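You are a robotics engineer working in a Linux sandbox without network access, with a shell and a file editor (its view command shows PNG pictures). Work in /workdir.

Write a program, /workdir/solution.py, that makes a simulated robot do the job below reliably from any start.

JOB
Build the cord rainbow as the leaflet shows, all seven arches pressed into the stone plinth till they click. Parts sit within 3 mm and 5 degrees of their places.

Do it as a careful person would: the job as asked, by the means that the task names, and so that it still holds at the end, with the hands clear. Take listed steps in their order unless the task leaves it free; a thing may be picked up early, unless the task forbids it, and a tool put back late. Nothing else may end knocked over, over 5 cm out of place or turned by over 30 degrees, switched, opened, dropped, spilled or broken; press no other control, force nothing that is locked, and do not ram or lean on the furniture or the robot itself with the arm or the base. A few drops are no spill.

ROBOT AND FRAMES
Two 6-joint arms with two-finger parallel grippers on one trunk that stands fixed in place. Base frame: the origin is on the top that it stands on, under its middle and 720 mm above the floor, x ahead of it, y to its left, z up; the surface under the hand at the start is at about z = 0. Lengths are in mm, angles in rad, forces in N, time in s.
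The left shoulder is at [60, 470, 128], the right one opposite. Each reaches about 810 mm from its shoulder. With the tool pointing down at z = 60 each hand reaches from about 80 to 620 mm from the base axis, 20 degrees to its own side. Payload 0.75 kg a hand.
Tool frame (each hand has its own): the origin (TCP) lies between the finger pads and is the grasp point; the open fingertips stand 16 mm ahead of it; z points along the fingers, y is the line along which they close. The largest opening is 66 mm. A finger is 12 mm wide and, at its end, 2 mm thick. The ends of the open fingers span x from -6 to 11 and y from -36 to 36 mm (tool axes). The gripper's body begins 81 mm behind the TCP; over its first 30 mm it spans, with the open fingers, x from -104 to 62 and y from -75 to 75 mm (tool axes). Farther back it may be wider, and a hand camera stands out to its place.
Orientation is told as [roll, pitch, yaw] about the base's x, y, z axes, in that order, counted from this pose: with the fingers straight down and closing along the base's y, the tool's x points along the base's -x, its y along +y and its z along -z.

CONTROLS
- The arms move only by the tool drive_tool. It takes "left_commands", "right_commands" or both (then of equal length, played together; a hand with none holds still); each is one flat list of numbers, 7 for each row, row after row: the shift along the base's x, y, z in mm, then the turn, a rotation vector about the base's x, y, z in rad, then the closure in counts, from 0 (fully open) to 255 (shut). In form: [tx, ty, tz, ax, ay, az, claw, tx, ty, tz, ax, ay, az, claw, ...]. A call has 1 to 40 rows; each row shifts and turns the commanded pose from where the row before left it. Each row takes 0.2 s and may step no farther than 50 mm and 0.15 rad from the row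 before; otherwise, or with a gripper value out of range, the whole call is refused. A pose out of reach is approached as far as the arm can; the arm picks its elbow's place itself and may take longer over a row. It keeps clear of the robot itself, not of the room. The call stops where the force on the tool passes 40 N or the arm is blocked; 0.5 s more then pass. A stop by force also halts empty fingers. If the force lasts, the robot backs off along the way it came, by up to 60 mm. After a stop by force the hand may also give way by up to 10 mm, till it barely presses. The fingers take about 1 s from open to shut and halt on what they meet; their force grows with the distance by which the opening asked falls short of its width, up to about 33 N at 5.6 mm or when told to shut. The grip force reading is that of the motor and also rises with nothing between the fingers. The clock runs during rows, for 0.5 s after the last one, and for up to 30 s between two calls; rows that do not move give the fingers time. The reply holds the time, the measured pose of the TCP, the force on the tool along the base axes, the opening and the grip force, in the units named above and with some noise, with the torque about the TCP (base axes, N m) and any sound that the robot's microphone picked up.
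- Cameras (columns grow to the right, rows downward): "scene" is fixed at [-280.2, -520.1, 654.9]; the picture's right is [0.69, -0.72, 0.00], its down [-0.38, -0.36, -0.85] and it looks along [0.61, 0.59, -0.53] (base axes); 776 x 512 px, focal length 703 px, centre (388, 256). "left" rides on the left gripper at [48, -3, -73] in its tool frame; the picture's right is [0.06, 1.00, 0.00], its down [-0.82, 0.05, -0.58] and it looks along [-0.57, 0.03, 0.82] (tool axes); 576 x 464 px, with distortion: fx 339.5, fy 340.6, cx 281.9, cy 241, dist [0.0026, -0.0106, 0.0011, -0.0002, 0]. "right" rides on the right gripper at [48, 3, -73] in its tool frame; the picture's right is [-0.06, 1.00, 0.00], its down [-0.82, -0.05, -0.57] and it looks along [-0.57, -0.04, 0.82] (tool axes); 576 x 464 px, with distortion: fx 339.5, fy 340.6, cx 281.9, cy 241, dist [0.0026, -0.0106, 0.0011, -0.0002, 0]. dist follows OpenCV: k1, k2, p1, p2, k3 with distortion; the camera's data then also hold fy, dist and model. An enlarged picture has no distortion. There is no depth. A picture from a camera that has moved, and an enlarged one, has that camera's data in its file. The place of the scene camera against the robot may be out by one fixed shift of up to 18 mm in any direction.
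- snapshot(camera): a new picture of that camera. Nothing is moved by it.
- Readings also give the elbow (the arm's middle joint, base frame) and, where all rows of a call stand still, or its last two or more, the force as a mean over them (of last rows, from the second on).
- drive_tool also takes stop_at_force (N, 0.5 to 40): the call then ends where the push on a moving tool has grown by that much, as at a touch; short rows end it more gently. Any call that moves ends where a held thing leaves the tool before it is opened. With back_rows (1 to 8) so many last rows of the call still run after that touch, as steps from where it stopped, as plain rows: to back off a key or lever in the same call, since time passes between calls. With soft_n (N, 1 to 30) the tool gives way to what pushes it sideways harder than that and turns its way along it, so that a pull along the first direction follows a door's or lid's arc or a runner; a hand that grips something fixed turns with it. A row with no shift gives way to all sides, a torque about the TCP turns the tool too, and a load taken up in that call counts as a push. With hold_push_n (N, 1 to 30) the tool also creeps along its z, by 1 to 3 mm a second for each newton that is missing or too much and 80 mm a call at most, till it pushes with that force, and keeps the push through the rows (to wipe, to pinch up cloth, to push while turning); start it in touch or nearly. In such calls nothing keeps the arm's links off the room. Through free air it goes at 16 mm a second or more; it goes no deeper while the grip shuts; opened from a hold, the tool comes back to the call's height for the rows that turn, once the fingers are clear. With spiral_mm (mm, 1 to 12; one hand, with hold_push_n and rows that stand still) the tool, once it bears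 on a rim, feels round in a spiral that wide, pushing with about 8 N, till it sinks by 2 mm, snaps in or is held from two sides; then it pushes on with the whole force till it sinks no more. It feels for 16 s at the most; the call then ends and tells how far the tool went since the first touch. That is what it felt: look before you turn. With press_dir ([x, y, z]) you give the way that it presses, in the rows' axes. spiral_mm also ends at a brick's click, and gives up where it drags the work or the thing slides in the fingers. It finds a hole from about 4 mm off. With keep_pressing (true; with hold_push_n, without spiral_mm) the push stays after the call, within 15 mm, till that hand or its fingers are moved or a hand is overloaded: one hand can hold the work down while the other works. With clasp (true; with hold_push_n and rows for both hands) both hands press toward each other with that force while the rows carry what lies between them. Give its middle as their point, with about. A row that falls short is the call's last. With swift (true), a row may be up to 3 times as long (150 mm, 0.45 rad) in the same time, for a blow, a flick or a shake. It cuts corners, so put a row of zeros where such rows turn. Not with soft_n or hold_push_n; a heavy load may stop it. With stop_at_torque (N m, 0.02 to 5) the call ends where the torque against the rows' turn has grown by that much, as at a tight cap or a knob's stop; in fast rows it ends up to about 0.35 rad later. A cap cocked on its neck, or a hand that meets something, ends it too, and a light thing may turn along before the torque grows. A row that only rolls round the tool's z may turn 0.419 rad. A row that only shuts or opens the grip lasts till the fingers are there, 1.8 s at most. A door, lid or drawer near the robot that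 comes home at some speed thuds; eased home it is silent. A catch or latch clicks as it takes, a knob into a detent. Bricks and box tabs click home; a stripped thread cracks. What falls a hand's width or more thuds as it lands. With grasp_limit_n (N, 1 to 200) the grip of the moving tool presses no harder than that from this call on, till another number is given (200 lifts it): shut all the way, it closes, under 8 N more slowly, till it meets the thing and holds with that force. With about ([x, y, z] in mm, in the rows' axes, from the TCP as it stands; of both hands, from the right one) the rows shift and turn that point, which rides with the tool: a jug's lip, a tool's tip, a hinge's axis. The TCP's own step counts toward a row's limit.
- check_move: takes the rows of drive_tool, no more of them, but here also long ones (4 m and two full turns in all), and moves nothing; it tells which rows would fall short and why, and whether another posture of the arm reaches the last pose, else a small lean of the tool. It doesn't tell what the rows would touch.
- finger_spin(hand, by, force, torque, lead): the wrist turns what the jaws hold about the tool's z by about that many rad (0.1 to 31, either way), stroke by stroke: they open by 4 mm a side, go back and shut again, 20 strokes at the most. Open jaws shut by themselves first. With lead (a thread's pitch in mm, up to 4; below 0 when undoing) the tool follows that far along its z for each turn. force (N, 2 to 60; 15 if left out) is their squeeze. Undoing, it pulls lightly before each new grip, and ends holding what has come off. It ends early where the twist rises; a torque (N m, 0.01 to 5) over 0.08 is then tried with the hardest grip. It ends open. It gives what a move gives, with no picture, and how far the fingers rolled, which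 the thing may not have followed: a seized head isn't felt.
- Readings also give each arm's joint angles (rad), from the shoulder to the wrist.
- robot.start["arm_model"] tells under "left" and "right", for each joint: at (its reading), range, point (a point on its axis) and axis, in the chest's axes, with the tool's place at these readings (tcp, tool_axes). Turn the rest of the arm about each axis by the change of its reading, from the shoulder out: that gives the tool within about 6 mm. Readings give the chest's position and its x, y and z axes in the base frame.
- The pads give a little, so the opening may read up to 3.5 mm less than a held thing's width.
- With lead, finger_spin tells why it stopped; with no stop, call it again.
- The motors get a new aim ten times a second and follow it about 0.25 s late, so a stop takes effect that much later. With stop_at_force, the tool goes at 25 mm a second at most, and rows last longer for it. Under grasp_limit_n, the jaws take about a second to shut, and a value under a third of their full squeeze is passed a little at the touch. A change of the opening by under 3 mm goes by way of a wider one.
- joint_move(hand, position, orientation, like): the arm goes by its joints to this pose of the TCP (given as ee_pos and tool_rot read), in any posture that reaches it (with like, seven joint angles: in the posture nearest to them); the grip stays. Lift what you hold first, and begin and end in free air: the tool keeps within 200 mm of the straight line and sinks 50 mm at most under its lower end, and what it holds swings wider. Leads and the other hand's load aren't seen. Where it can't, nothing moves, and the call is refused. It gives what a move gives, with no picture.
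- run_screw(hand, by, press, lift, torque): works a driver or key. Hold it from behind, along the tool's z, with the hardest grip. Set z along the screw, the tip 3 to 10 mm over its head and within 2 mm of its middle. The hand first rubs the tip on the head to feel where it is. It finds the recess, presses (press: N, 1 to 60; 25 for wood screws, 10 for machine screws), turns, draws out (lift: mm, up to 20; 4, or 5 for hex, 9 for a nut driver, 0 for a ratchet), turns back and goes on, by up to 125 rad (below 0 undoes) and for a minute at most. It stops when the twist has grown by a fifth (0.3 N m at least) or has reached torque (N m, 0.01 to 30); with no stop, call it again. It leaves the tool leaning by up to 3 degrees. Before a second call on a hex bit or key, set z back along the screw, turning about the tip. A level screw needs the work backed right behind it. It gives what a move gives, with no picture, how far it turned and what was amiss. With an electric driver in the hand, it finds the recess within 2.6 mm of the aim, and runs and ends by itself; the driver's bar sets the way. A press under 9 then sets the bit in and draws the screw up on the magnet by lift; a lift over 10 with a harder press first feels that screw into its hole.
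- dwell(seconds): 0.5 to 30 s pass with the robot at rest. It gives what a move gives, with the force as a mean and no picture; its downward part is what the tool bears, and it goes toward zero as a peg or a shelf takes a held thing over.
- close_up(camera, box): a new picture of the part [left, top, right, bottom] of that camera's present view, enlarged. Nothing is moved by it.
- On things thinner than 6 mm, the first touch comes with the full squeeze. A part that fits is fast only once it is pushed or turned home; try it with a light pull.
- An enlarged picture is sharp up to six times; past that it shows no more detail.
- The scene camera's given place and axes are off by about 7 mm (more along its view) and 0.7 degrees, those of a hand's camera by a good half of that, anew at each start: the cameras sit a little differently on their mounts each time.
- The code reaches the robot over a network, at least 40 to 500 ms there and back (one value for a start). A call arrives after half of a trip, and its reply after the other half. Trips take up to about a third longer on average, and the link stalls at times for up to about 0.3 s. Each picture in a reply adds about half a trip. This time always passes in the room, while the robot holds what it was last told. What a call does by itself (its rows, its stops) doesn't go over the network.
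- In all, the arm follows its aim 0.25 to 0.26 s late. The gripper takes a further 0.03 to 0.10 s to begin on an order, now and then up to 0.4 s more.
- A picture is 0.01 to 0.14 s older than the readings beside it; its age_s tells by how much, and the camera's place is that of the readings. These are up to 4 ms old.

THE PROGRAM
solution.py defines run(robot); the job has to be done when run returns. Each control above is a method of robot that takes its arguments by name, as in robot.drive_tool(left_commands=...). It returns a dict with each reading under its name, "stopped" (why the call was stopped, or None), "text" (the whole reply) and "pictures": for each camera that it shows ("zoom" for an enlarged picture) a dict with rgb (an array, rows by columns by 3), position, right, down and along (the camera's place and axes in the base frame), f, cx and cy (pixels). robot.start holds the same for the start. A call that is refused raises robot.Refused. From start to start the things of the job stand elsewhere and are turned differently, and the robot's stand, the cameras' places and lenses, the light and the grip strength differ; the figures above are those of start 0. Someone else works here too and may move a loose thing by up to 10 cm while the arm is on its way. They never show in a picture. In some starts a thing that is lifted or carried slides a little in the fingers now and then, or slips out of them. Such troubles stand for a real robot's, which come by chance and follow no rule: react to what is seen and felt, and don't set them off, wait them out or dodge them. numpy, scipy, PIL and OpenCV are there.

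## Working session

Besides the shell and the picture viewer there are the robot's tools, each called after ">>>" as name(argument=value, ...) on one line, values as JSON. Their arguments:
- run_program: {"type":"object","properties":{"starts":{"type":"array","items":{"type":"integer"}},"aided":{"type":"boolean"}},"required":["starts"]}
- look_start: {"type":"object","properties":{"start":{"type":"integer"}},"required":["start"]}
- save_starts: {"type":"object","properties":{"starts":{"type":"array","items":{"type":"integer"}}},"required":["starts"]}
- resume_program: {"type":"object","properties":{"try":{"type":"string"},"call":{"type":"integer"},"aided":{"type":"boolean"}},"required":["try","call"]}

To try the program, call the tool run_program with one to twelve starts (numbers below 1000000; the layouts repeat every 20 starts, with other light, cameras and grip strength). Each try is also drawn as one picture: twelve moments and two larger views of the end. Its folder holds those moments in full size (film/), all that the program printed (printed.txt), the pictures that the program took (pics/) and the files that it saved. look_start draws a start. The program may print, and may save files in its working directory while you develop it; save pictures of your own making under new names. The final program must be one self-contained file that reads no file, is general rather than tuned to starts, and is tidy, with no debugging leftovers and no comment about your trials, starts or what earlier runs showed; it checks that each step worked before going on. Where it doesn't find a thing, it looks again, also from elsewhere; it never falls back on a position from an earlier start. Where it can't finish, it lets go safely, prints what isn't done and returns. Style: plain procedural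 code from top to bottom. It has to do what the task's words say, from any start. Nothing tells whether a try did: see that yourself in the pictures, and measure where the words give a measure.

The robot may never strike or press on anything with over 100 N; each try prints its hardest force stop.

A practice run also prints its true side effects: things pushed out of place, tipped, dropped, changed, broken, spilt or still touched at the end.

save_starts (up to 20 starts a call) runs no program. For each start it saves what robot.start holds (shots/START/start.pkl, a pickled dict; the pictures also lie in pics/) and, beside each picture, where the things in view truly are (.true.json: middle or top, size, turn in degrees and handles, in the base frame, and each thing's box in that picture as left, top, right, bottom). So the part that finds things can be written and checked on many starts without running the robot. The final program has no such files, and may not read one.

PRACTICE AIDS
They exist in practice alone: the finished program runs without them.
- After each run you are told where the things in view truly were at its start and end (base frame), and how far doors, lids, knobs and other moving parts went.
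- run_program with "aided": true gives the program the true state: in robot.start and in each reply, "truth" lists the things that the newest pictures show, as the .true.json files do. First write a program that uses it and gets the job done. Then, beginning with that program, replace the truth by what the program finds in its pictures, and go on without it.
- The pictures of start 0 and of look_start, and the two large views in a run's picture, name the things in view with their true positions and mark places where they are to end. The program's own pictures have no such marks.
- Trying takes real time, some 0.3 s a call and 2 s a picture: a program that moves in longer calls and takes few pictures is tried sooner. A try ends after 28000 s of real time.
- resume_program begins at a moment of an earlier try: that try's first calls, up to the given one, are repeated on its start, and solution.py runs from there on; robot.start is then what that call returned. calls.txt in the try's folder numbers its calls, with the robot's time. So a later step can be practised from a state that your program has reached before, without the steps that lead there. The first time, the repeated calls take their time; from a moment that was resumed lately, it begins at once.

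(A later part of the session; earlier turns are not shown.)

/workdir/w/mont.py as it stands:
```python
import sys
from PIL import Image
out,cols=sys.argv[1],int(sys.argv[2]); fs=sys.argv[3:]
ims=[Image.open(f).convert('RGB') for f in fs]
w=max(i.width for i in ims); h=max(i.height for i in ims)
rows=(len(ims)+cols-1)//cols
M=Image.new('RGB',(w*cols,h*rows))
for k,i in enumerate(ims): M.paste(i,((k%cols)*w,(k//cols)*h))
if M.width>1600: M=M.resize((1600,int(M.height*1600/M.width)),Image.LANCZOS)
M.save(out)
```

```bash
cd /workdir/s; cat e_task.py z_debug.py harness.py
```

```text
# ---------------------------------------------------------------- finding the things

def patch(x, y, z=PLINTH_TOP, half=110):
    return vector(*grid((x - half, x, x + half), (y - half, y, y + half)), z)


def plinth_points():
    return place(plinth_pose(), vector(*grid(np.linspace(-125, 125, 7), (-36, 0, 36)), 0))


def holes_in(picture):
    eye = camera_pose(picture)[:3, 3]
    distance = 1.2 * eye[2] if w.plinth is None else length(eye - plinth_pose()[:3, 3])
    return find_holes(picture, 2 * HOLE * picture['f'] / distance)


def spot_plinth(picture):
    """Looks for the plinth anywhere in the picture: by its holes, or by the arches in it."""
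    before = w.plinth, w.x.copy(), w.cov.copy()
    if w.seated:
        k, holes = w.seated - 1, None
        T, share = search_standing([picture], k, PLINTH_TOP)
        if share[0] < .5:
            return False
        w.plinth = T @ shift(z=-HEIGHTS[k])
        forget(PLINTH, 3 * STANDING)
    else:
        holes = holes_in(picture)
        if holes is None:
            return False
        along, middle = np.polyfit(holes[0], on_level(picture, holes[1], PLINTH_TOP), 1)
        w.plinth = shift(*middle) @ turn('z', np.arctan2(along[1], along[0]))
        forget(PLINTH, 25 * STANDING)
    if before[0] is not None and w.plinth[:3, 0] @ before[0][:3, 0] < 0:
        w.plinth = w.plinth @ turn('z', np.pi)
    if track(picture, plinth_parts(), holes):
        w.plinth, w.x, w.cov = before
        return False
    return True


def plinth_parts():
    return ['plinth', w.seated - 1] if w.seated else ['plinth']


def find_plinth(hands):
    spots = [(270, 90), (280, -40), (290, 230), (400, 30), (180, 100), (300, -180), (300, 350)]
    if w.plinth is not None:
        spots = [plinth_pose()[:2, 3]] * 2 + spots
    eyes = []
    for x, y in spots:
        for hand in sorted(hands, key=lambda hand: abs(y - w.shoulder[hand][1])):
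            try:
                look_from(hand, patch(x, y), (340, 450), (.7, 1.4), unlike=eyes[-1:])
            except Trouble:
                continue
            picture = take(hand)
            eyes.append(camera_pose(picture)[:3, 3])
            if spot_plinth(picture):
                w.pictures.append(picture)
                return
    raise Trouble('the plinth is not to be found')


def calibrate(hand):
    """Learns the errors of an arm and its camera from views of the plinth and of its own fingers."""
    park(OTHER[hand])
    eyes, pictures = [], []
    for _ in range(9):
        look_from(hand, plinth_points(), (270, 420), (.55, 1.4), unlike=eyes[-3:], roll=.9)
        picture = take(hand)
        eyes.append(camera_pose(picture)[:3, 3])
        if not track(picture, ['plinth'], holes_in(picture)) or spot_plinth(picture):
            pictures.append(picture)
            w.pictures.append(picture)
        else:
            find_plinth([hand])
        # in the mean of several pictures only the fingers stay sharp
        if len(pictures) >= 4 and not track(dict(picture, rgb=np.mean([p['rgb'] for p in pictures], 0)), ['fingers']):
            return
    raise Trouble(f'the {hand} camera could not be calibrated')


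def spot_arches(pictures, wanted, enough):
    """Notes those of the wanted arches that the pictures show upright in a rack; returns the rest."""
    missing = []
    for k in wanted:
        T, shares = search_standing(pictures, k, RACK_TOP)
        if shares.max() > .6 and shares[shares > .3].sum() > enough:
            w.loose[k] = T
        else:
            missing.append(k)
    return missing


def find_arches(wanted, pictures):
    wanted = spot_arches(pictures, wanted, 1.3) if pictures else wanted
    spots = [(260, 300), (280, -190), (300, 430), (280, -60), (180, 210), (280, -300), (380, 250), (380, -150)]
    for x, y in 2 * spots:
        if not wanted:
            return
        hand = 'left' if y > 0 else 'right'
        park(OTHER[hand])
        look_from(hand, patch(x, y, 70), (330, 450), (.7, 1.3), unlike=[camera_pose(p)[:3, 3] for p in pictures[-3:]])
        pictures = pictures[-9:] + [take(hand)]
        wanted = spot_arches(pictures, wanted, 1.3)
    if wanted:
        raise Trouble('not to be found: ' + ', '.join(NAMES[k] for k in wanted))


# ---------------------------------------------------------------- taking an arch

def arch_points(k, T):
    return place(T, arch_line(k, HEIGHTS[k] / 7)[0])


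def check_standing(picture):
    """Measures the arch in its rack; if the rack has been moved, notes where it is now."""
    if not track(picture, ['arch']):
        w.loose[w.k] = arch_pose()
        return True
    return False


def pick(k):
    """Takes arch k by its crown and draws it out of the rack. Returns the side it turns to the plinth."""
    hand = plan_grasp(k, w.loose[k])[0]
    park(OTHER[hand])
    look_from(hand, arch_points(k, w.loose[k]), (220, 340), (.7, 1.2), across=w.loose[k][:3, 0])
    picture, before = take(hand), w.loose[k]
    if spot_arches([picture], [k], .6):
        find_arches(list(w.loose), [picture])
        raise Trouble(f'the {NAMES[k]} arch was not where it had been seen')
    if length(w.loose[k][:3, 3] - before[:3, 3]) > 15:
        spot_arches([picture], [other for other in w.loose if other != k], .6)
    w.arch = w.loose[k]
    forget(ARCH, [3, 3, .5, .01, .005, .06])
    if not check_standing(picture):
        raise Trouble(f'the {NAMES[k]} arch could not be measured')
    _, grip, side = plan_grasp(k, arch_pose(), [hand])
    open_to(hand, PICK_WIDTH)
    above = clear_of(hand, arch_pose() @ grip, -(arch_pose() @ grip)[:3, 2], 40, skip=k)
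    go(hand, joints(hand, above))
    settle(hand, above, 2.5, 2)
    for back, tolerance in ((18, 1.5), (0, 1.2)):
        if not check_standing(take(hand)):
            straight(hand, above)
            raise Trouble(f'the {NAMES[k]} arch has moved')
        settle(hand, arch_pose() @ grip @ shift(z=-back), tolerance)
    open_to(hand, 0)
    if not holds(hand):
        open_to(hand, PICK_WIDTH)
        straight(hand, above)
        raise Trouble(f'the fingers missed the {NAMES[k]} arch')
    held = inverse(tool_pose(hand)) @ arch_pose()
    held[1, 3] = 0
    w.holder, w.arch = hand, held
    del w.loose[k]
    forget(ARCH, [1.5, 1, 1.5, .04, .03, .02])
    straight(hand, shift(z=PIN + 5) @ tool_pose(hand), 4, learn=False)
    straight(hand, clear_of(hand, tool_pose(hand), (0, 0, 1), 12))
    return side


def holds(hand):
    return 8 < w.width[hand] < 15


# ---------------------------------------------------------------- seating an arch

def over_seat(k, side, height):
    """The tool's pose that has the held arch this high above its seat."""
    return shift(z=height) @ seat_pose(k) @ turn('z', side) @ inverse(w.arch @ nudge(w.x[ARCH]))


def pins_off(k, side):
    """How far the worse pin is beside its hole, and the heights of both over the plinth."""
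    tips = place(inverse(plinth_pose() @ turn('z', side)) @ arch_pose(), pin_tips(k))
    return length((tips - pin_tips(k))[:, :2]).max(), tips[:, 2]


def watch(hand, k, side, unlike=()):
    """Sends the free hand to where it sees the plinth and the arch over it."""
    points = np.vstack([plinth_points()[::2]] + [arch_points(k, shift(z=z) @ seat_pose(k)) for z in (PIN, HOVER[k])])
    coming = [arm_balls(hand, joints(hand, over_seat(k, side, z)), 12) for z in (0, HOVER[k])]
    look_from(OTHER[hand], points, (300, 480), (.4, .9), unlike, plinth_pose()[:3, 0], np.vstack(coming))


def check_plinth(hand):
    picture = take(hand)
    if track(picture, plinth_parts()) and not spot_plinth(picture):
        find_plinth([hand])


def check_held(hand, k):
    """Measures the held arch against the plinth. Returns whether both were as they were thought to be."""
    if not holds(hand):
        raise Trouble(f'the {NAMES[k]} arch has slipped out')
    loosen(ARCH, [.3] * 3 + [.004] * 3)
    picture = take(OTHER[hand], np.vstack([plinth_points(), arch_points(k, arch_pose())]))
    if not track(picture, plinth_parts() + ['arch']):
        return True
    if track(picture, plinth_parts()):
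        check_plinth(OTHER[hand])
    if track(picture, ['arch']):
        T, share = best_match([picture], k, np.repeat(arch_pose()[None], 25, 0), np.array([8, 1, 5, .15, .25, .04]))
        if share[0] < .4:
            raise Trouble(f'the held {NAMES[k]} arch is not to be seen')
        w.arch = inverse(tool_pose(hand)) @ T
        forget(ARCH, [3, 1.5, 3, .08, .05, .03])
        track(picture, ['arch'])
    return False


def measure_held(hand, k, side):
    """Measures the held arch from two sides, and from the hand that holds it."""
    agreeing = 0
    for _ in range(6):
        agreeing = agreeing + 1 if check_held(hand, k) else 1
        if agreeing == 2:
            track(take(hand), ['arch'])
            return
        watch(hand, k, side, [tool_pose(OTHER[hand])[:3, 3]])
    raise Trouble(f'the held {NAMES[k]} arch could not be measured')


def lower_pins(hand, k, side):
    """Steers the pins into their holes from just above. Returns whether both went in."""
    for number in range(10):
        off, heights = pins_off(k, side)
        if heights.min() < 3.5 and off < .6 + .06 * number:
            break
        straight(hand, over_seat(k, side, PIN + max(heights.mean() - 3, min(heights.mean(), 2))), 2)
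    for depth in (3, 6):
        straight(hand, over_seat(k, side, PIN - depth), 1.5, learn=False)
    off, heights = pins_off(k, side)
    return off < 2.5 and heights.max() < -2.5


def press(hand, seated, beyond):
    """Pushes the tool down past the pose `seated` till the arch clicks, then eases off."""
    for depth in range(3, beyond + 1, 4):
        straight(hand, shift(z=-depth) @ seated, 3, learn=False)
        if w.clicked:
            break
    drive(hand, [w.q[hand] + w.play[hand].mean(0)])


def insert(hand, k, side):
    watch(hand, k, side)
    check_plinth(OTHER[hand])
    go(hand, joints(hand, over_seat(k, side, HOVER[k])))
    measure_held(hand, k, side)
    for _ in range(5):
        settle(hand, over_seat(k, side, max(pins_off(k, side)[1].mean(), 8) + PIN), 2, 3)
        straight(hand, over_seat(k, side, PIN + 8))
        if not check_held(hand, k):
            measure_held(hand, k, side)
            continue
        w.clicked = False
        if lower_pins(hand, k, side):
            press(hand, over_seat(k, side, 0), 19)
            return
        straight(hand, shift(z=10) @ tool_pose(hand), 3)
        measure_held(hand, k, side)
    raise Trouble(f'the pins of the {NAMES[k]} arch did not go in')


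def let_go(hand):
    w.arch, w.holder = arch_pose(), None
    forget(ARCH, [.5, .5, 3, .02, .02, .01])
    open_to(hand, PICK_WIDTH)
    straight(hand, clear_of(hand, tool_pose(hand), -tool_pose(hand)[:3, 2], 35), learn=False)


def height_over_seat(hand, k):
    """How far the higher leg stands over its seat, as this hand's camera sees it."""
    w.arch = seat_pose(k)
    forget(ARCH, [.4, .4, 4, .015, .03, .005])
    if track(take(hand, np.vstack([plinth_points(), arch_points(k, w.arch)])), plinth_parts() + ['arch']):
        return np.inf
    return pins_off(k, 0)[1].max() + PIN


def build(k):
    w.k = k
    for _ in range(6):
        try:
            if not w.holder:
                side = pick(k)
            hand = w.holder
            insert(hand, k, side)
            let_go(hand)
            height = height_over_seat(OTHER[hand], k)
            print(NAMES[k], 'clicked', w.clicked, 'height', height)
            w.seated = k + 1
            return
        except Trouble as trouble:
            print(trouble)
            if w.holder and not holds(w.holder):
                raise
    raise Trouble(f'the {NAMES[k]} arch could not be seated')


def set_up(robot):
    start = robot.start
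    w.robot, w.lens, w.random = robot, start['pictures'], np.random.default_rng(1)
    w.shoulder = {hand: np.add(start['arm_model'][hand]['point'][1], start['chest position']) for hand in HANDS}
    w.mount = {hand: inverse(read_pose(start, hand)) @ stated_pose(w.lens[hand]) for hand in HANDS}
    w.q, w.width, w.clicked = {}, {}, False
    note(start)
    w.aim, w.play, w.claw = dict(w.q), dict.fromkeys(HANDS, PLAY), dict.fromkeys(HANDS, 0)
    w.x, w.cov = np.zeros(60), np.diag(np.square(2 * ARM_DOUBT + [1] * 18))
    w.plinth, w.arch, w.holder, w.k = None, np.eye(4), None, 0
    w.loose, w.seated, w.pictures = {}, 0, []


def run(robot):
    set_up(robot)
    try:
        park('right')
        find_plinth(HANDS)
        for hand in HANDS:
            calibrate(hand)
        find_arches(range(7), w.pictures)
        for k in range(7):
            build(k)
    except Trouble as trouble:
        print(f'Not done: {trouble}; {w.seated} of 7 arches are seated.')
    for hand in HANDS:
        park(hand)


# ================================================================ DEBUG (practice only)
import pickle, traceback, time as _time
np.set_printoptions(precision=1, suppress=True, linewidth=220)
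_D = SimpleNamespace(t=0., n=0, truth={}, log=None, saved=0)
def _p(*a):
    print(f'{_D.t:6.1f} #{_D.n}', *a, file=_D.log, flush=True)
_print = print
def print(*a, **k):
    if k: return _print(*a, **k)
    _print(f'{_D.t:.0f}s', *a); _p('PRINT', *a)
class _Robot:
    def __init__(s, r): s.r, s.start = r, r.start
    def __getattr__(s, name):
        f = getattr(s.r, name)
        def g(**k):
            r = f(**k); _D.n += 1; _D.t = r.get('time', _D.t)
            for l in r['text'].splitlines():
                if l.startswith('heard') or 'short' in l or 'left the' in l: _p('TEXT', l[:200])
            if r.get('stopped'): _p('STOPPED', r['stopped'], {h: (r[h + '_ee_pos'], r[h + '_ft_force']) for h in HANDS})
            if 'left_ft_force' in r: _D.last = r
            for t in r.get('truth', []):
                key = t['name'] + (str(t['size'][0]) if 'rack' in t['name'] else '')
                now = np.r_[t['centre'], t.get('yaw', 0), t.get('tilt', 0)]
                old = _D.truth.get(key)
                mine = t['name'].startswith(NAMES[w.k]) if hasattr(w, 'k') else False
                if old is None and 'leaflet' in key: _p('TRUTH', key, now)
                if old is not None and abs(old - now).max() > 1.5 and not (mine and w.holder): _p('TRUTH CHANGE', key, old, '->', now)
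                if old is None or abs(old - now).max() > 1.5 or mine: _D.truth[key] = now
            return r
        return g
def _overlay(pic, name):
    marks, x, sur = w.last_fit; im = np.ascontiguousarray(pic['rgb'][..., ::-1]).astype(np.uint8)
    for k in marks:
        T = nudge(x[SHAKE]) @ inverse(camera_pose(pic, x)) @ k.part.pose(x)
        for p in project(pic, place(T, k.part.points)): cv2.circle(im, (int(p[0] + .5), int(p[1] + .5)), 1, (0, 0, 0), -1)
        for p, d in zip(project(pic, place(T, k.points)), misses(pic, k, x[None])[0]):
            cv2.circle(im, (int(p[0] + .5), int(p[1] + .5)), 1, (255, 255, 255) if abs(d) < .2 + 2 * k.part.noise + .7 * k.pixel else (255, 0, 255), -1)
    cv2.imwrite(name, im)
def _state():
    return pickle.dumps({k: v for k, v in vars(w).items() if k not in ('robot', 'last_fit', 'pictures')})
_track = track
def track(picture, names, holes=None):
    st = _state(); before = w.x.copy()
    tips0 = place(inverse(plinth_pose()) @ arch_pose(), pin_tips(w.k))
    bad = _track(picture, names, holes)
    marks, x, sur = w.last_fit
    s = ' '.join(f"{k.part.name}:{k.close}/{len(k.points)}/{k.free}" for k in marks) + f' sur{sur:.0f}'
    if 'arch' in names:
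        tips = place(inverse(plinth_pose()) @ arch_pose(), pin_tips(w.k))
        s += f' dtips {(tips - tips0).ravel()}'
        if w.holder: s += f' held {(w.arch @ nudge(w.x[ARCH]))[:3, 3]} {np.degrees(w.x[ARCH][3:])}'
    _p('track', picture['camera'][0], 'holes' if holes else '', 'BAD ' + str(bad) if bad else 'ok', s)
    if bad and _D.saved < 12:
        _D.saved += 1; _overlay(picture, f'bad_{_D.n}_{_D.saved}.png')
        pickle.dump((st, {k: v for k, v in picture.items() if k != 'maps'}, names, holes), open(f'bad_{_D.n}_{_D.saved}.pkl', 'wb'))
    return bad
_straight = straight
def straight(hand, T, speed=8., learn=True):
    d0 = difference(tool_pose(hand), T)
    _straight(hand, T, speed, learn)
    d = difference(T, tool_pose(hand))
    s = ''
    if w.holder == hand:
        tips = place(inverse(plinth_pose()) @ arch_pose(), pin_tips(w.k)); tips = tips[np.argsort(tips[:, 0])]
        if abs(tips[:, 1]).max() < 20: s = f'pins {(tips - pin_tips(w.k) * [1, 1, 0]).ravel()}'
    _p('straight', hand[0], f'{length(d0[:3]):.1f} err', d[:3], f'{np.degrees(length(d[3:])):.1f}deg', s, 'F', _D.last[hand + '_ft_force'], 'w', w.width[hand], 'play', np.round(w.play[hand].T.ravel() * 1000).astype(int) if learn else '')
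_go = go
def go(hand, goal, skip=None):
    _go(hand, goal, skip); T = tool_pose(hand); d = difference(links(hand, goal)[2], T)
    _p('go', hand[0], T[:3, 3], 'err', d[:3], f'{np.degrees(length(d[3:])):.1f}deg', 'w', w.width[hand])
_open_to = open_to
def open_to(hand, width):
    T = tool_pose(hand); c = w.claw[hand]; _open_to(hand, width)
    if c != w.claw[hand]: _p('open', hand[0], width, '->', w.width[hand], _D.last[hand + '_gripper_force'], 'shifted', (inverse(T) @ tool_pose(hand))[:3, 3])
def _wrap(name, show=lambda r, *a: ''):
    f = globals()[name]
    def g(*a, **k):
        _p('>', name, *[x for x in a if isinstance(x, (str, int))])
        r = f(*a, **k); s = show(r, *a)
        if s: _p('<', name, s)
        return r
    globals()[name] = g
_K = np.r_[[1000] * 9, [1] * 9, [1000] * 3]
_wrap('calibrate', lambda r, h: f'{w.x[ARM[h]] * _K} plinth {plinth_pose()[:3, 3]}')
_wrap('plan_grasp', lambda r, *a: f'{r[0]} {w.last_grasp}')
_wrap('spot_arches', lambda r, *a: f'missing {r} ' + str({k: np.round(T[:2, 3]).astype(int).tolist() for k, T in w.loose.items()}))
for _n in ('spot_plinth', 'lower_pins', 'check_held', 'height_over_seat'): _wrap(_n, lambda r, *a: str(r))
for _n in ('build', 'pick', 'insert', 'press', 'find_plinth', 'find_arches', 'let_go'): _wrap(_n)
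_run = run
def run(robot):
    _D.log = open('log.txt', 'w'); t = _time.process_time()
    r = _Robot(robot); r.Refused = robot.Refused
    try: _run(r)
    except Exception: _print(traceback.format_exc()[-900:])
    _print(f'END t={_D.t:.0f} calls={_D.n} cpu={_time.process_time() - t:.0f} seated={w.seated}')
    _D.log.close()
import sys,pickle,numpy as np,types
sys.path.insert(0,'/workdir/w')
np.set_printoptions(precision=2,suppress=True,linewidth=200)
def load(parts):
    m=types.ModuleType('sol'); exec(compile(''.join(open(f'/workdir/s/{p}.py').read() for p in parts),'sol','exec'),m.__dict__); return m
def init(m,S):
    w=m.w
    w.lens=S['pictures']; w.shoulder={h:np.array(S['arm_model'][h]['point'][1])+S['chest position'] for h in m.HANDS}
    rp=lambda r,h: m.pose(m.Rotation.from_euler('xyz',r[h+'_tool_rot']).as_matrix(),r[h+'_ee_pos'])@m.DOWN
    m.rp=rp
    w.mount={h:m.inverse(rp(S,h))@m.stated_pose(S['pictures'][h]) for h in m.HANDS}
    w.q={h:m.joints(h,rp(S,h)) for h in m.HANDS}; w.width={h:66 for h in m.HANDS}
    w.random=np.random.default_rng(0); w.x=np.zeros(60); w.cov=np.diag(np.square(m.ARM_DOUBT*2+[1]*18))
    w.plinth=None; w.holder=None; w.loose={}; w.seated=0; w.k=0; w.arch=np.eye(4)
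def setpic(m,pic,cam,r):
    for h in m.HANDS: m.w.q[h]=m.joints(h,m.rp(r,h)); m.w.width[h]=r[h+'_width']
    pic=dict(pic,camera=cam)
    if cam!='scene': pic['q']=m.joints(cam,m.stated_pose(pic)@m.inverse(m.w.mount[cam]))
    return pic
def overlay(m,pic,name=None,s=1):
    import cv2
    marks,x,sur=m.w.last_fit; im=cv2.resize(np.ascontiguousarray(pic['rgb'][...,::-1]),None,fx=s,fy=s)
    for k in marks:
        T=m.nudge(x[m.SHAKE])@m.inverse(m.camera_pose(pic,x))@k.part.pose(x)
        for p in m.project(pic,m.place(T,k.part.points)): cv2.circle(im,(int((p[0]+.5)*s),int((p[1]+.5)*s)),1,(0,0,0),-1)
        e=m.misses(pic,k,x[None])[0]
        for p,d in zip(m.project(pic,m.place(T,k.points)),e): cv2.circle(im,(int((p[0]+.5)*s),int((p[1]+.5)*s)),1,(255,255,255) if abs(d)<.2+2*k.part.noise+.7*k.pixel else (255,0,255),-1)
    if name: cv2.imwrite(name,im)
    return im
def report(m,pic):
    marks,x,sur=m.w.last_fit
    return ' '.join(f"{k.part.name}:{k.close}/{len(k.points)}/{k.free} rms{np.median(abs(m.misses(pic,k,x[None])[0])) if len(k.points) else -1:.2f}" for k in marks)+f' sur{sur:.0f}'
```

```bash
cd /workdir; ls runs/010_start0 | head -50; ls runs/010_start0/film; ls start0/pics; grep -c . runs/010_start0/log.txt
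```

```text
bad_149_1.pkl
bad_149_1.png
bad_184_2.pkl
bad_184_2.png
bad_262_3.pkl
bad_262_3.png
calls.txt
film
film.png
log.txt
pics
printed.txt
solution.py
00_0s.png
01_30s.png
02_65s.png
03_92s.png
04_119s.png
05_149s.png
06_195s.png
07_248s.png
08_308s.png
09_384s.png
10_477s.png
11_579s.png
000_left.json
000_left.png
000_right.json
000_right.png
000_scene.json
000_scene.png
541
```

View /workdir/runs/010_start0/film.png

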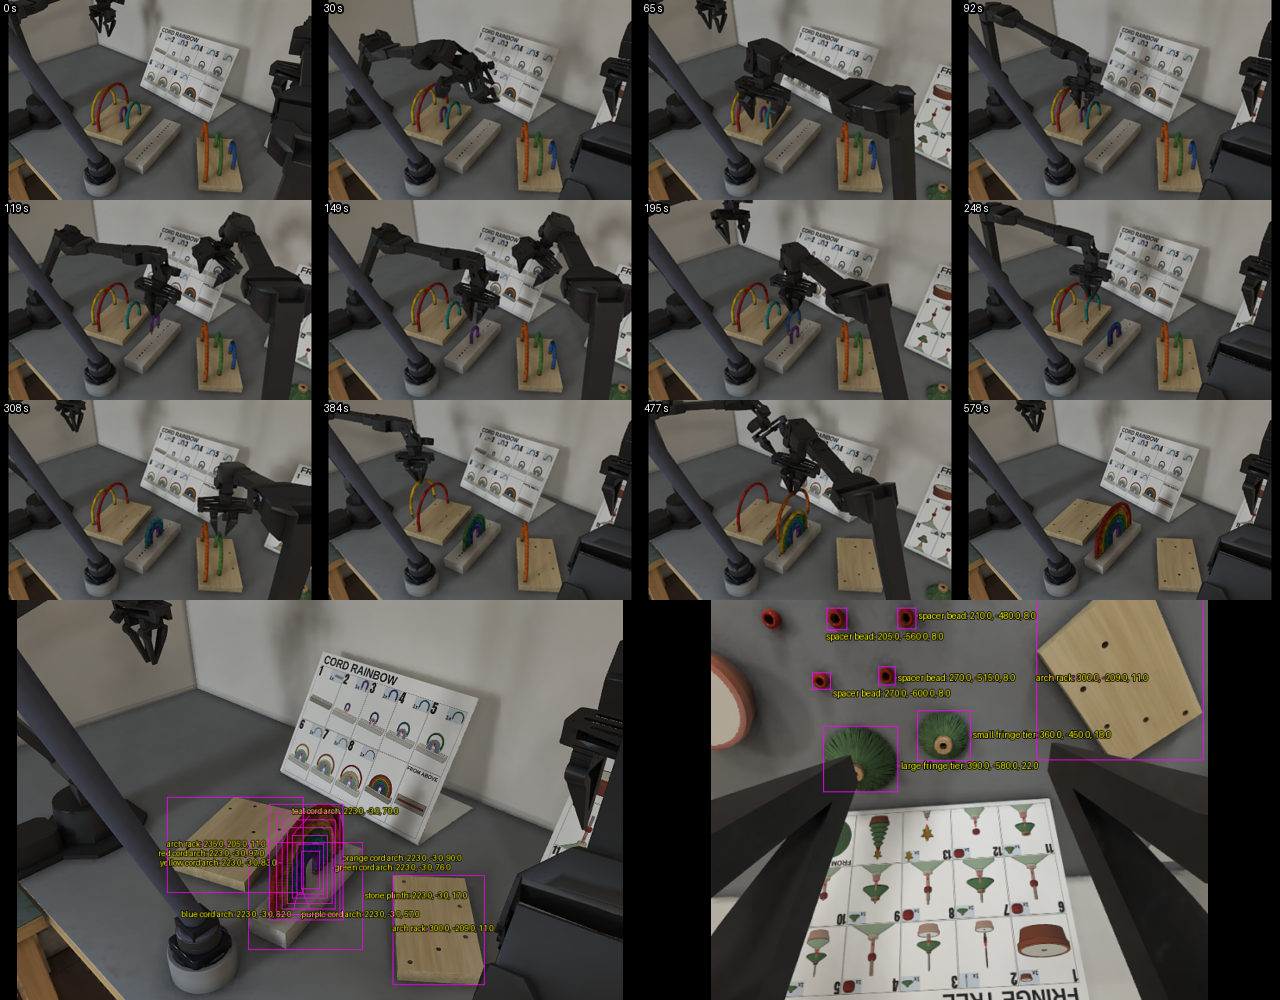

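```bash
cd /workdir; cut -c1-210 runs/010_start0/log.txt | sed -n '60,150p'; python3 w/mont.py /tmp/m.png 3 runs/010_start0/bad*.png runs/010_start1/bad*.png
```

```text
  66.5 #25 > build 0
  66.5 #25 > pick 0
  66.5 #25 > plan_grasp 0
  66.5 #25 < plan_grasp left (array([-6.,  5.]), np.float64(5.5), np.float64(0.42570504329690073), np.float64(5.422197531661631), np.float64(82.6917950390193), np.float64(17.267264953073077))
  73.2 #26 go r [ 247.  -433.3  334.5] err [-3.  -0.9  4.5] 0.9deg w 66.1
  76.2 #27 go l [241.3 337.  254.7] err [-0.   0.3  4.6] 0.9deg w 65.9
  76.2 #28 > spot_arches
  76.2 #28 < spot_arches missing [] {0: [246, 184], 1: [331, -245], 2: [261, 142], 3: [304, -208], 4: [217, 267], 5: [276, -176], 6: [231, 225]}
  76.2 #28 track l  ok arch:29/29/29 sur0 dtips [-0.  -0.4  0.  -0.1  0.3 -0. ]
  76.2 #28 > plan_grasp 0
  76.2 #28 < plan_grasp left (array([0., 5.]), np.float64(5.5), np.float64(0.4024447846123864), np.float64(5.614286176502169), np.float64(86.61802246594357), np.float64(14.903856010577668))
  79.2 #29 open l 22.0 -> 22.3 0.1 shifted [-0.   1.6  1. ]
  84.2 #30 go l [250.  179.3 154.7] err [-1.2  0.8  2.6] 1.1deg w 22.3
  85.6 #31 straight l 2.9 err [-0.9  0.6  2.1] 1.1deg  F [8.1, -12.9, 1.9] w 22.3 play [  2  11 -24   8 -12  10 -14  -3 -12   1  -5  11]
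  85.6 #32 track l  ok arch:18/18/18 sur1 dtips [ 0.  -0.7 -0.2  0.1 -1.2 -0.2]
  88.4 #33 straight l 54.3 err [-0.4  0.9  1.7] 0.6deg  F [0.3, -1.9, 5.9] w 22.3 play [  4  13 -24   9 -12  12 -18  -7 -19  -6   1  17]
  89.8 #34 straight l 2.0 err [-0.7  0.2 -0.6] 0.2deg  F [-0.3, 0.1, 3.0] w 22.3 play [  5  14 -24  10 -12  10 -18  -7 -17  -6   4  19]
  89.8 #35 track l  ok arch:20/20/20 sur0 dtips [-0.   0.1  0.  -0.   0.1  0. ]
  91.8 #36 straight l 17.4 err [-1.1  0.9  1.2] 0.1deg  F [1.6, -4.9, 10.8] w 22.3 play [  5  14 -24  13 -12   8 -18  -7 -19  -6   4  19]
  93.2 #37 straight l 1.9 err [ 1.2 -1.7  1.5] 0.5deg  F [-5.3, 5.3, 7.6] w 22.3 play [  5  14 -24  13  -8   8 -18 -10 -19  -6   4  19]
  94.6 #38 straight l 2.6 err [ 0.7 -1.8  1.4] 0.4deg  F [2.0, -5.7, 14.0] w 22.3 play [  5  13 -24  13  -8  11 -16 -10 -19  -6   4  18]
  96.0 #39 straight l 2.4 err [0.1 1.7 0.9] 0.6deg  F [4.6, -2.5, 10.6] w 22.3 play [  7  13 -24  14  -8  11 -21 -16 -19 -11   8  18]
  97.3 #40 straight l 2.0 err [-0.3  1.5  0.7] 0.5deg  F [2.2, -4.1, 16.7] w 22.3 play [  7  14 -24  16  -8  11 -25 -16 -23 -11   8  19]
  99.1 #41 open l 0 -> 11.1 32.2 shifted [ 0.3 -0.2 -0.1]
 101.1 #42 straight l 20.0 err [ 0.1 -0.2  0.1] 0.2deg  F [0.4, 0.0, -9.1] w 11.1 play 
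 103.5 #43 straight l 52.0 err [ 1.2 -1.3  0.4] 0.4deg  F [0.5, 0.1, -8.3] w 11.1 play [  7  14 -27  16  -4  11 -25 -16 -23 -12   8  14]
 103.5 #43 > insert left 0
 107.8 #44 go r [ 228.9 -303.2  236.6] err [-0.7 -0.2  0.2] 0.9deg w 66.1
 107.8 #45 track r  ok plinth:174/174/174 sur1
 112.2 #46 go l [232.4  -4.7 147. ] err [ 1.9 -1.5 -6.7] 0.5deg w 11.1
 112.2 #46 > check_held left 0
 112.2 #47 track r  ok plinth:173/173/173 arch:21/21/22 sur2 dtips [0.3 0.8 0.7 0.3 1.1 0.3] held [ 2.1  0.3 10.8] [0.6 0.6 0.5]
 112.2 #47 < check_held True
 118.0 #48 go r [ 371.2 -105.9  256.2] err [ 0.8  0.9 -2.9] 1.6deg w 66.1
 118.0 #48 > check_held left 0
 118.0 #49 track r  ok plinth:187/187/187 arch:16/16/16 sur1 dtips [ 0.2  0.9 -0.2  0.2  0.7 -0.1] held [ 2.   0.3 10.9] [1.2 0.5 0.2]
 118.0 #49 < check_held True
 118.0 #50 track l  ok arch:13/13/13 sur1 dtips [-0.   0.2  0.1 -0.   0.2  0.1] held [ 2.1 -0.1 10.8] [1.6 0.6 0.3]
 120.4 #51 straight l 4.0 err [ 1.1 -2.4 -7.7] 0.9deg pins [ 0.4 -1.4 29.9  0.4 -1.5 29.8] F [9.7, -25.3, 4.8] w 11.1 play [  6  14 -43   0  -1  23 -25 -16 -28 -15   5  14]
 121.8 #52 straight l 8.2 err [ 0.7 -0.5 -2.7] 0.4deg pins [ 0.6 -0.7 34.9  0.6 -1.  34.8] F [8.1, -22.7, 2.8] w 11.1 play [  5  14 -44  -1  -1  18 -25 -16 -21 -15   1  14]
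 123.2 #53 straight l 2.9 err [-0.1 -1.1  2.1] 0.3deg pins [-0.3 -1.5 39.7 -0.3 -1.4 39.7] F [1.4, -3.2, -4.6] w 11.1 play [  5  14 -44  -1   4  18 -25 -16 -22 -17   2  14]
 125.0 #54 straight l 31.7 err [-0.9  0.9 -0.2] 0.2deg pins [-0.7  0.9  7.8 -0.7  0.8  7.8] F [1.1, -3.4, 5.1] w 11.1 play [  5  14 -40   3   1  10 -25 -16 -16 -11   2  14]
 125.0 #54 > check_held left 0
 125.0 #55 track r  ok plinth:186/186/186 arch:16/16/16 sur1 dtips [-0.  -0.1 -0.1 -0.  -0.1 -0.1] held [ 2.  -0.2 10.9] [1.6 0.7 0.2]
 125.0 #55 < check_held True
 125.0 #55 > lower_pins left 0
 126.9 #56 straight l 3.2 err [-0.7  0.6 -0.9] 0.4deg pins [-0.8  1.2  3.9 -0.8  1.   3.7] F [-5.1, 16.2, -2.5] w 11.1 play [  5  14 -40   2   1  10 -25 -15 -16 -11   2  14]
 128.2 #57 straight l 2.0 err [-0.4  0.6  0. ] 0.2deg pins [-0.4  0.7  2.1 -0.4  0.8  2. ] F [3.0, -7.9, -4.2] w 11.1 play [  5  14 -39   2   0   9 -25 -13 -17 -11   3  14]
 129.6 #58 straight l 0.7 err [ 0.7 -0.1 -0.7] 0.3deg pins [ 0.9 -0.2  1.2  0.9 -0.1  1.3] F [-6.1, 17.0, -3.1] w 11.1 play [  5  14 -39   1   0   9 -25 -15 -17 -11   3  14]
 131.0 #59 straight l 0.7 err [-0.7 -0.2  0.1] 0.2deg pins [-1.  -0.   1.4 -1.  -0.1  1.3] F [5.6, -14.3, 0.0] w 11.1 play [  5  14 -39   1   0  10 -23 -15 -17 -11   3  14]
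 132.4 #60 straight l 0.8 err [-0.9 -0.   0.4] 0.6deg pins [-1.1  0.4  1.8 -1.1  0.   1.6] F [3.3, -10.1, -2.8] w 11.1 play [  5  14 -39   1   0  10 -23 -13 -17 -11   3  14]
 133.8 #61 straight l 0.9 err [0.4 0.6 0.4] 0.3deg pins [0.8 0.8 2.1 0.8 0.7 2.2] F [1.2, -4.2, -4.2] w 11.1 play [  5  14 -39   1   0  10 -23 -15 -17 -11   3  14]
 135.1 #62 straight l 0.8 err [-1.  -0.   0.4] 0.2deg pins [-1.2  0.2  2.5 -1.2  0.2  2.4] F [1.0, -2.9, -4.1] w 11.1 play [  5  14 -39   1   0  10 -21 -15 -18 -11   3  14]
 136.5 #63 straight l 1.1 err [ 2.9  1.3 -0.3] 0.4deg pins [3.  0.4 1.8 3.  0.7 1.7] F [1.1, -4.8, 5.0] w 11.1 play [  5  10 -39   2   0  10 -21 -14 -16 -11   3  14]
 137.9 #64 straight l 3.2 err [ 1.3  1.  -1.6] 0.4deg pins [1.6 1.  0.1 1.6 1.2 0.1] F [-0.3, 3.2, 1.6] w 11.1 play [  4  10 -39   0   0  10 -21 -15 -17 -12   3  14]
 139.3 #65 straight l 1.6 err [-0.4 -0.1 -0.2] 0.2deg pins [-0.6 -0.  -0.  -0.6  0.1 -0.1] F [6.9, -17.1, 1.2] w 11.1 play [  4  10 -40   0   0  11 -20 -15 -18 -12   3  14]
 140.8 #66 straight l 3.0 err [-0.1 -0.1  0.8] 0.1deg pins [-0.1 -0.2 -2.2 -0.1 -0.3 -2.2] F [8.1, -22.1, 2.9] w 11.1 play 
 142.4 #67 straight l 3.8 err [-0.4  0.1  0.6] 0.3deg pins [-0.1  0.1 -5.5 -0.1 -0.1 -5.4] F [1.0, -3.6, 5.9] w 11.1 play 
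 142.4 #67 < lower_pins True
 142.4 #67 > press left 19
 144.4 #68 TEXT heard: snap
 144.4 #68 straight l 12.6 err [ 0.4 -0.3  3.3] 0.1deg pins [  0.2  -0.5 -14.7   0.2  -0.5 -14.8] F [1.0, -5.0, 11.9] w 11.1 play 
 145.6 #69 TEXT heard: pop
 145.6 #69 > let_go left
 147.1 #70 open l 22.0 -> 22.0 0.0 shifted [ 0.2  0.2 -1. ]
 149.1 #71 straight l 35.0 err [-0.2 -0.6 -2. ] 0.2deg  F [-0.6, 1.8, -8.1] w 22.0 play 
 149.1 #71 > height_over_seat right 0
 149.1 #72 track r  ok plinth:170/181/192 arch:27/27/27 sur0 dtips [-0.5  0.5  0.5 -0.5  0.4  0.5]
 149.1 #72 < height_over_seat 0.519963844692505
 149.1 #72 PRINT purple clicked True height 0.519963844692505
 149.1 #72 > build 1
 149.1 #72 > pick 1
 149.1 #72 > plan_grasp 1
 149.1 #72 < plan_grasp right (array([0., 0.]), np.float64(7.5), np.float64(0.5078655858443752), np.float64(10.349319475591697), np.float64(3.0709938692078573), np.float64(2.0245294604907036))
 154.1 #73 go l [248.6 430.1 337.2] err [-1.4 -2.3  7.2] 2.7deg w 22.0
 156.3 #74 go r [ 379.2 -277.4  260.9] err [ 0.1 -1.5 -0.4] 1.4deg w 66.1
 156.3 #75 TRUTH CHANGE spacer bead [ 270. -600.    8.   90.    0.] -> [ 210. -480.    8.   90.    0.]
 156.3 #75 > spot_arches
 156.3 #75 < spot_arches missing [] {1: [332, -244], 2: [261, 142], 3: [304, -208], 4: [217, 267], 5: [276, -176], 6: [231, 225]}
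 156.3 #75 track r  ok arch:39/39/39 sur0 dtips [ 0.4 -0.2 -0.1  0.4 -0.1 -0.2]
 156.3 #75 > plan_grasp 1
 156.3 #75 < plan_grasp right (array([0., 0.]), np.float64(7.5), np.float64(0.5076798443227952), np.float64(9.470669468192062), np.float64(3.0709938692079763), np.float64(2.0246729126864507))
 159.4 #76 open r 22.0 -> 22.3 0.0 shifted [-0.6  0.7  0.6]
 165.7 #77 go r [ 333.  -243.1  133.5] err [-1.6 -1.6 -0.8] 0.4deg w 22.3
 165.7 #78 track r  ok arch:33/33/33 sur0 dtips [-0.1  0.2 -0.2 -0.2  0.3 -0.1]
 167.8 #79 straight r 21.5 err [-3.  -0.7 -0.4] 0.4deg  F [1.3, 0.1, 5.8] w 22.3 play [ -2   5 -25  12 -12  -1  -5   1  -3   6  -6   6]
 169.2 #80 straight r 3.1 err [-1.9 -1.2 -2. ] 0.4deg  F [-8.8, -7.6, -3.3] w 22.3 play [ -3   5 -25  13 -17  -1  -4   1  -3   7  -6   6]
 170.5 #81 straight r 3.1 err [-0.1 -1.9 -1.1] 0.4deg  F [-6.3, -4.9, -0.7] w 22.3 play [ -1   5 -25  12 -19  -1  -4   1  -3   6  -6   6]
 171.9 #82 straight r 2.3 err [-0.   1.1  4. ] 0.6deg  F [0.4, 0.1, -5.6] w 22.3 play [ -1   3 -20  12 -17  -1  -4   1  -3   6  -6   3]
 173.3 #83 straight r 4.2 err [-0.8 -1.1 -1. ] 0.5deg  F [1.4, 1.9, 5.0] w 22.3 play [  1   4 -20  14 -17  -5  -4   1  -3   6   2   8]
 173.3 #84 track r  ok arch:33/33/33 sur1 dtips [-0.1  0.1 -0.3 -0.1  0.2 -0.2]
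```

```bash
cd /workdir; for k in 0 1 3 8; do echo == $k; grep -E -B1 -A2 "TEXT" runs/010_start$k/log.txt | cut -c1-150 | grep -E "TEXT|straight|open"; done
```

```text
== 0
 144.4 #68 TEXT heard: snap
 144.4 #68 straight l 12.6 err [ 0.4 -0.3  3.3] 0.1deg pins [  0.2  -0.5 -14.7   0.2  -0.5 -14.8] F [1.0, -5.0, 11.9] w 11.1 play 
 145.6 #69 TEXT heard: pop
 147.1 #70 open l 22.0 -> 22.0 0.0 shifted [ 0.2  0.2 -1. ]
 214.3 #106 TEXT heard: snap
 214.3 #106 straight r 11.6 err [-0.5 -0.3  2.8] 0.2deg pins [ -0.3   0.  -15.3  -0.3  -0.1 -15.1] F [2.6, 8.6, 13.1] w 10.7 play 
 282.2 #145 TEXT heard: snap
 282.2 #145 straight l 11.2 err [ 0.7 -0.2  3.2] 0.5deg pins [  0.7  -1.2 -14.8   0.7  -1.  -14.7] F [4.8, -12.6, 16.1] w 11.0 play 
 283.4 #146 TEXT heard: pop
 284.9 #147 open l 22.0 -> 21.7 0.0 shifted [-0.1 -1.   0.1]
 345.8 #180 TEXT heard: snap
 345.8 #180 straight r 10.7 err [ 0.1 -0.   2.7] 0.7deg pins [  0.5   1.3 -15.5   0.5   1.1 -15.1] F [4.1, 12.3, 18.1] w 11.1 play 
 425.3 #221 TEXT heard: snap
 425.3 #221 straight l 13.3 err [0.4 0.3 3.5] 0.3deg pins [  0.2  -0.6 -14.4   0.2  -0.3 -14.6] F [3.3, -8.1, 13.9] w 10.7 play 
 492.0 #258 TEXT heard: snap
 492.0 #258 straight r 10.2 err [0.3 0.1 3.2] 0.4deg pins [  0.5   1.1 -14.9   0.5   0.3 -14.7] F [0.3, -3.0, 8.2] w 10.7 play 
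 562.0 #296 TEXT heard: snap
 562.0 #296 straight l 11.7 err [ 0.5 -0.3  3.1] 0.3deg pins [  0.7  -0.9 -15.    0.7  -1.2 -14.7] F [4.7, -10.1, 16.9] w 11.2 play 
== 1
 120.5 #60 TEXT heard: snap
 120.5 #60 straight l 10.8 err [-0.2 -0.3  3.1] 0.4deg pins [ -0.1  -0.8 -15.   -0.1  -0.9 -14.9] F [2.9, -6.5, 15.9] w 10.7 play 
 190.3 #99 TEXT heard: snap
 190.3 #99 straight r 13.2 err [ 0.2 -0.   3. ] 0.2deg pins [ -0.2  -0.2 -14.9  -0.2  -0.2 -15.1] F [1.5, 6.7, 13.6] w 11.1 play 
 191.4 #100 TEXT heard: pop
 192.9 #101 open r 22.0 -> 21.9 0.1 shifted [-1.5 -0.4 -0.4]
 266.8 #142 TEXT heard: snap
 266.8 #142 straight l 11.4 err [-0.  -0.3  3.1] 0.4deg pins [ -0.1  -1.  -14.9  -0.1  -1.1 -14.9] F [1.3, -7.5, 14.6] w 10.7 play 
 267.9 #143 TEXT heard: pop
 269.5 #144 open l 22.0 -> 21.9 0.1 shifted [-0.  -0.4 -0.5]
 338.5 #182 TEXT heard: snap
 338.5 #182 straight r 12.8 err [-0.2 -0.1  3. ] 0.4deg pins [  0.2   0.7 -15.2   0.2   0.7 -14.8] F [2.6, 10.7, 18.0] w 10.8 play 
 418.2 #224 TEXT heard: snap
 418.2 #224 straight l 11.7 err [-0.8  0.5  3.1] 0.7deg pins [ -0.   -0.8 -15.3  -0.    0.7 -14.5] F [3.2, -11.0, 16.4] w 11.0 play 
 481.4 #259 TEXT heard: snap
 481.4 #259 straight r 11.8 err [-0.4 -0.4  3.1] 0.1deg pins [ -0.3   0.1 -15.   -0.3  -0.2 -14.8] F [2.7, 10.2, 16.1] w 10.9 play 
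 553.9 #301 TEXT heard: snap
 553.9 #301 straight l 11.9 err [-0.2  0.1  3.2] 0.7deg pins [ -0.1  -1.5 -14.8  -0.1  -2.1 -14.8] F [5.2, -9.1, 16.8] w 10.6 play 
== 3
 134.2 #64 TEXT heard: snap
 134.2 #64 straight l 12.8 err [-0.9 -0.3  3.1] 0.5deg pins [ -0.3   0.6 -14.8  -0.3   0.4 -14.9] F [0.2, -3.8, 16.6] w 11.1 play 
 215.4 #106 TEXT heard: snap
 215.4 #106 straight r 10.7 err [-0.2  0.3  3.2] 0.1deg pins [  0.5  -0.  -14.8   0.5  -0.1 -14.7] F [4.7, 13.7, 16.6] w 10.9 play 
 274.9 #142 TEXT heard: snap
 274.9 #142 straight l 9.3 err [-0.6 -0.4  2.9] 0.3deg pins [ -0.8   0.5 -14.9  -0.8   0.5 -15.3] F [3.2, -11.4, 12.8] w 10.9 play 
 351.1 #185 TEXT heard: snap
 351.1 #185 straight r 8.2 err [-0.1  0.1  3.8] 0.2deg pins [  0.1   0.6 -14.2   0.1   0.3 -14.3] F [3.9, 8.7, 15.6] w 10.8 play 
 462.1 #242 TEXT heard: snap
 462.1 #242 straight l 11.5 err [-0.8 -0.4  3.3] 0.2deg pins [ -0.4   1.3 -14.6  -0.4   0.9 -14.9] F [2.7, -12.7, 16.3] w 10.7 play 
 540.0 #284 TEXT heard: snap
 540.0 #284 straight r 14.2 err [ 0.4 -0.3  3.2] 0.3deg pins [ -0.3  -1.2 -14.8  -0.3  -0.8 -14.7] F [2.0, 2.3, 13.3] w 11.0 play 
 599.2 #318 TEXT heard: snap
 599.2 #318 straight l 10.9 err [-0.7  0.3  3.5] 0.2deg pins [ -0.2   0.3 -14.2  -0.2   0.6 -14.9] F [-3.4, 3.0, 10.1] w 10.9 play 
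== 8
 143.1 #66 TEXT heard: snap
 143.1 #66 straight l 11.5 err [ 0.4 -0.2  3.2] 0.4deg pins [  0.   -0.7 -14.7   0.   -0.6 -14.8] F [2.7, -3.5, 16.7] w 11.1 play 
 221.5 #109 straight r 12.6 err [ 0.6 -0.1  3.9] 0.4deg pins [  0.2   0.3 -14.    0.2   0.1 -14.2] F [1.3, 5.2, 6.8] w 11.0 play 
 223.1 #110 TEXT heard: snap
 223.1 #110 straight r 7.9 err [-0.9  0.   7. ] 0.6deg pins [  0.1   0.8 -15.3   0.1   0.7 -14.6] F [2.2, 12.3, 14.8] w 11.0 play 
 288.2 #146 TEXT heard: snap
 288.2 #146 straight l 9.8 err [-0.1 -0.   3.1] 0.5deg pins [ -0.5  -0.4 -14.8  -0.5  -0.9 -15.1] F [1.7, -3.6, 20.3] w 11.1 play 
 361.3 #183 TEXT heard: snap
 361.3 #183 straight r 10.0 err [-0.2 -0.2  2.9] 0.4deg pins [  0.5   0.3 -15.5   0.5  -0.  -14.7] F [0.4, 6.4, 10.7] w 11.1 play 
 434.6 #220 TEXT heard: snap
 434.6 #220 straight l 12.0 err [ 0.2 -0.   3. ] 0.3deg pins [  0.3  -0.9 -15.1   0.3  -0.4 -14.9] F [2.1, -5.7, 16.9] w 10.6 play 
 540.8 #280 TEXT heard: snap
 540.8 #280 straight l 11.9 err [0.1 0.  3.2] 0.6deg pins [ -0.5  -1.5 -14.5  -0.5  -1.1 -15.2] F [0.9, -1.3, 14.5] w 10.8 play 
 622.6 #324 TEXT heard: snap
 622.6 #324 straight l 12.5 err [-0.3 -0.2  3. ] 0.3deg pins [ -0.8  -0.5 -14.6  -0.8  -0.9 -15.3] F [3.6, -7.7, 17.1] w 11.0 play 
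```

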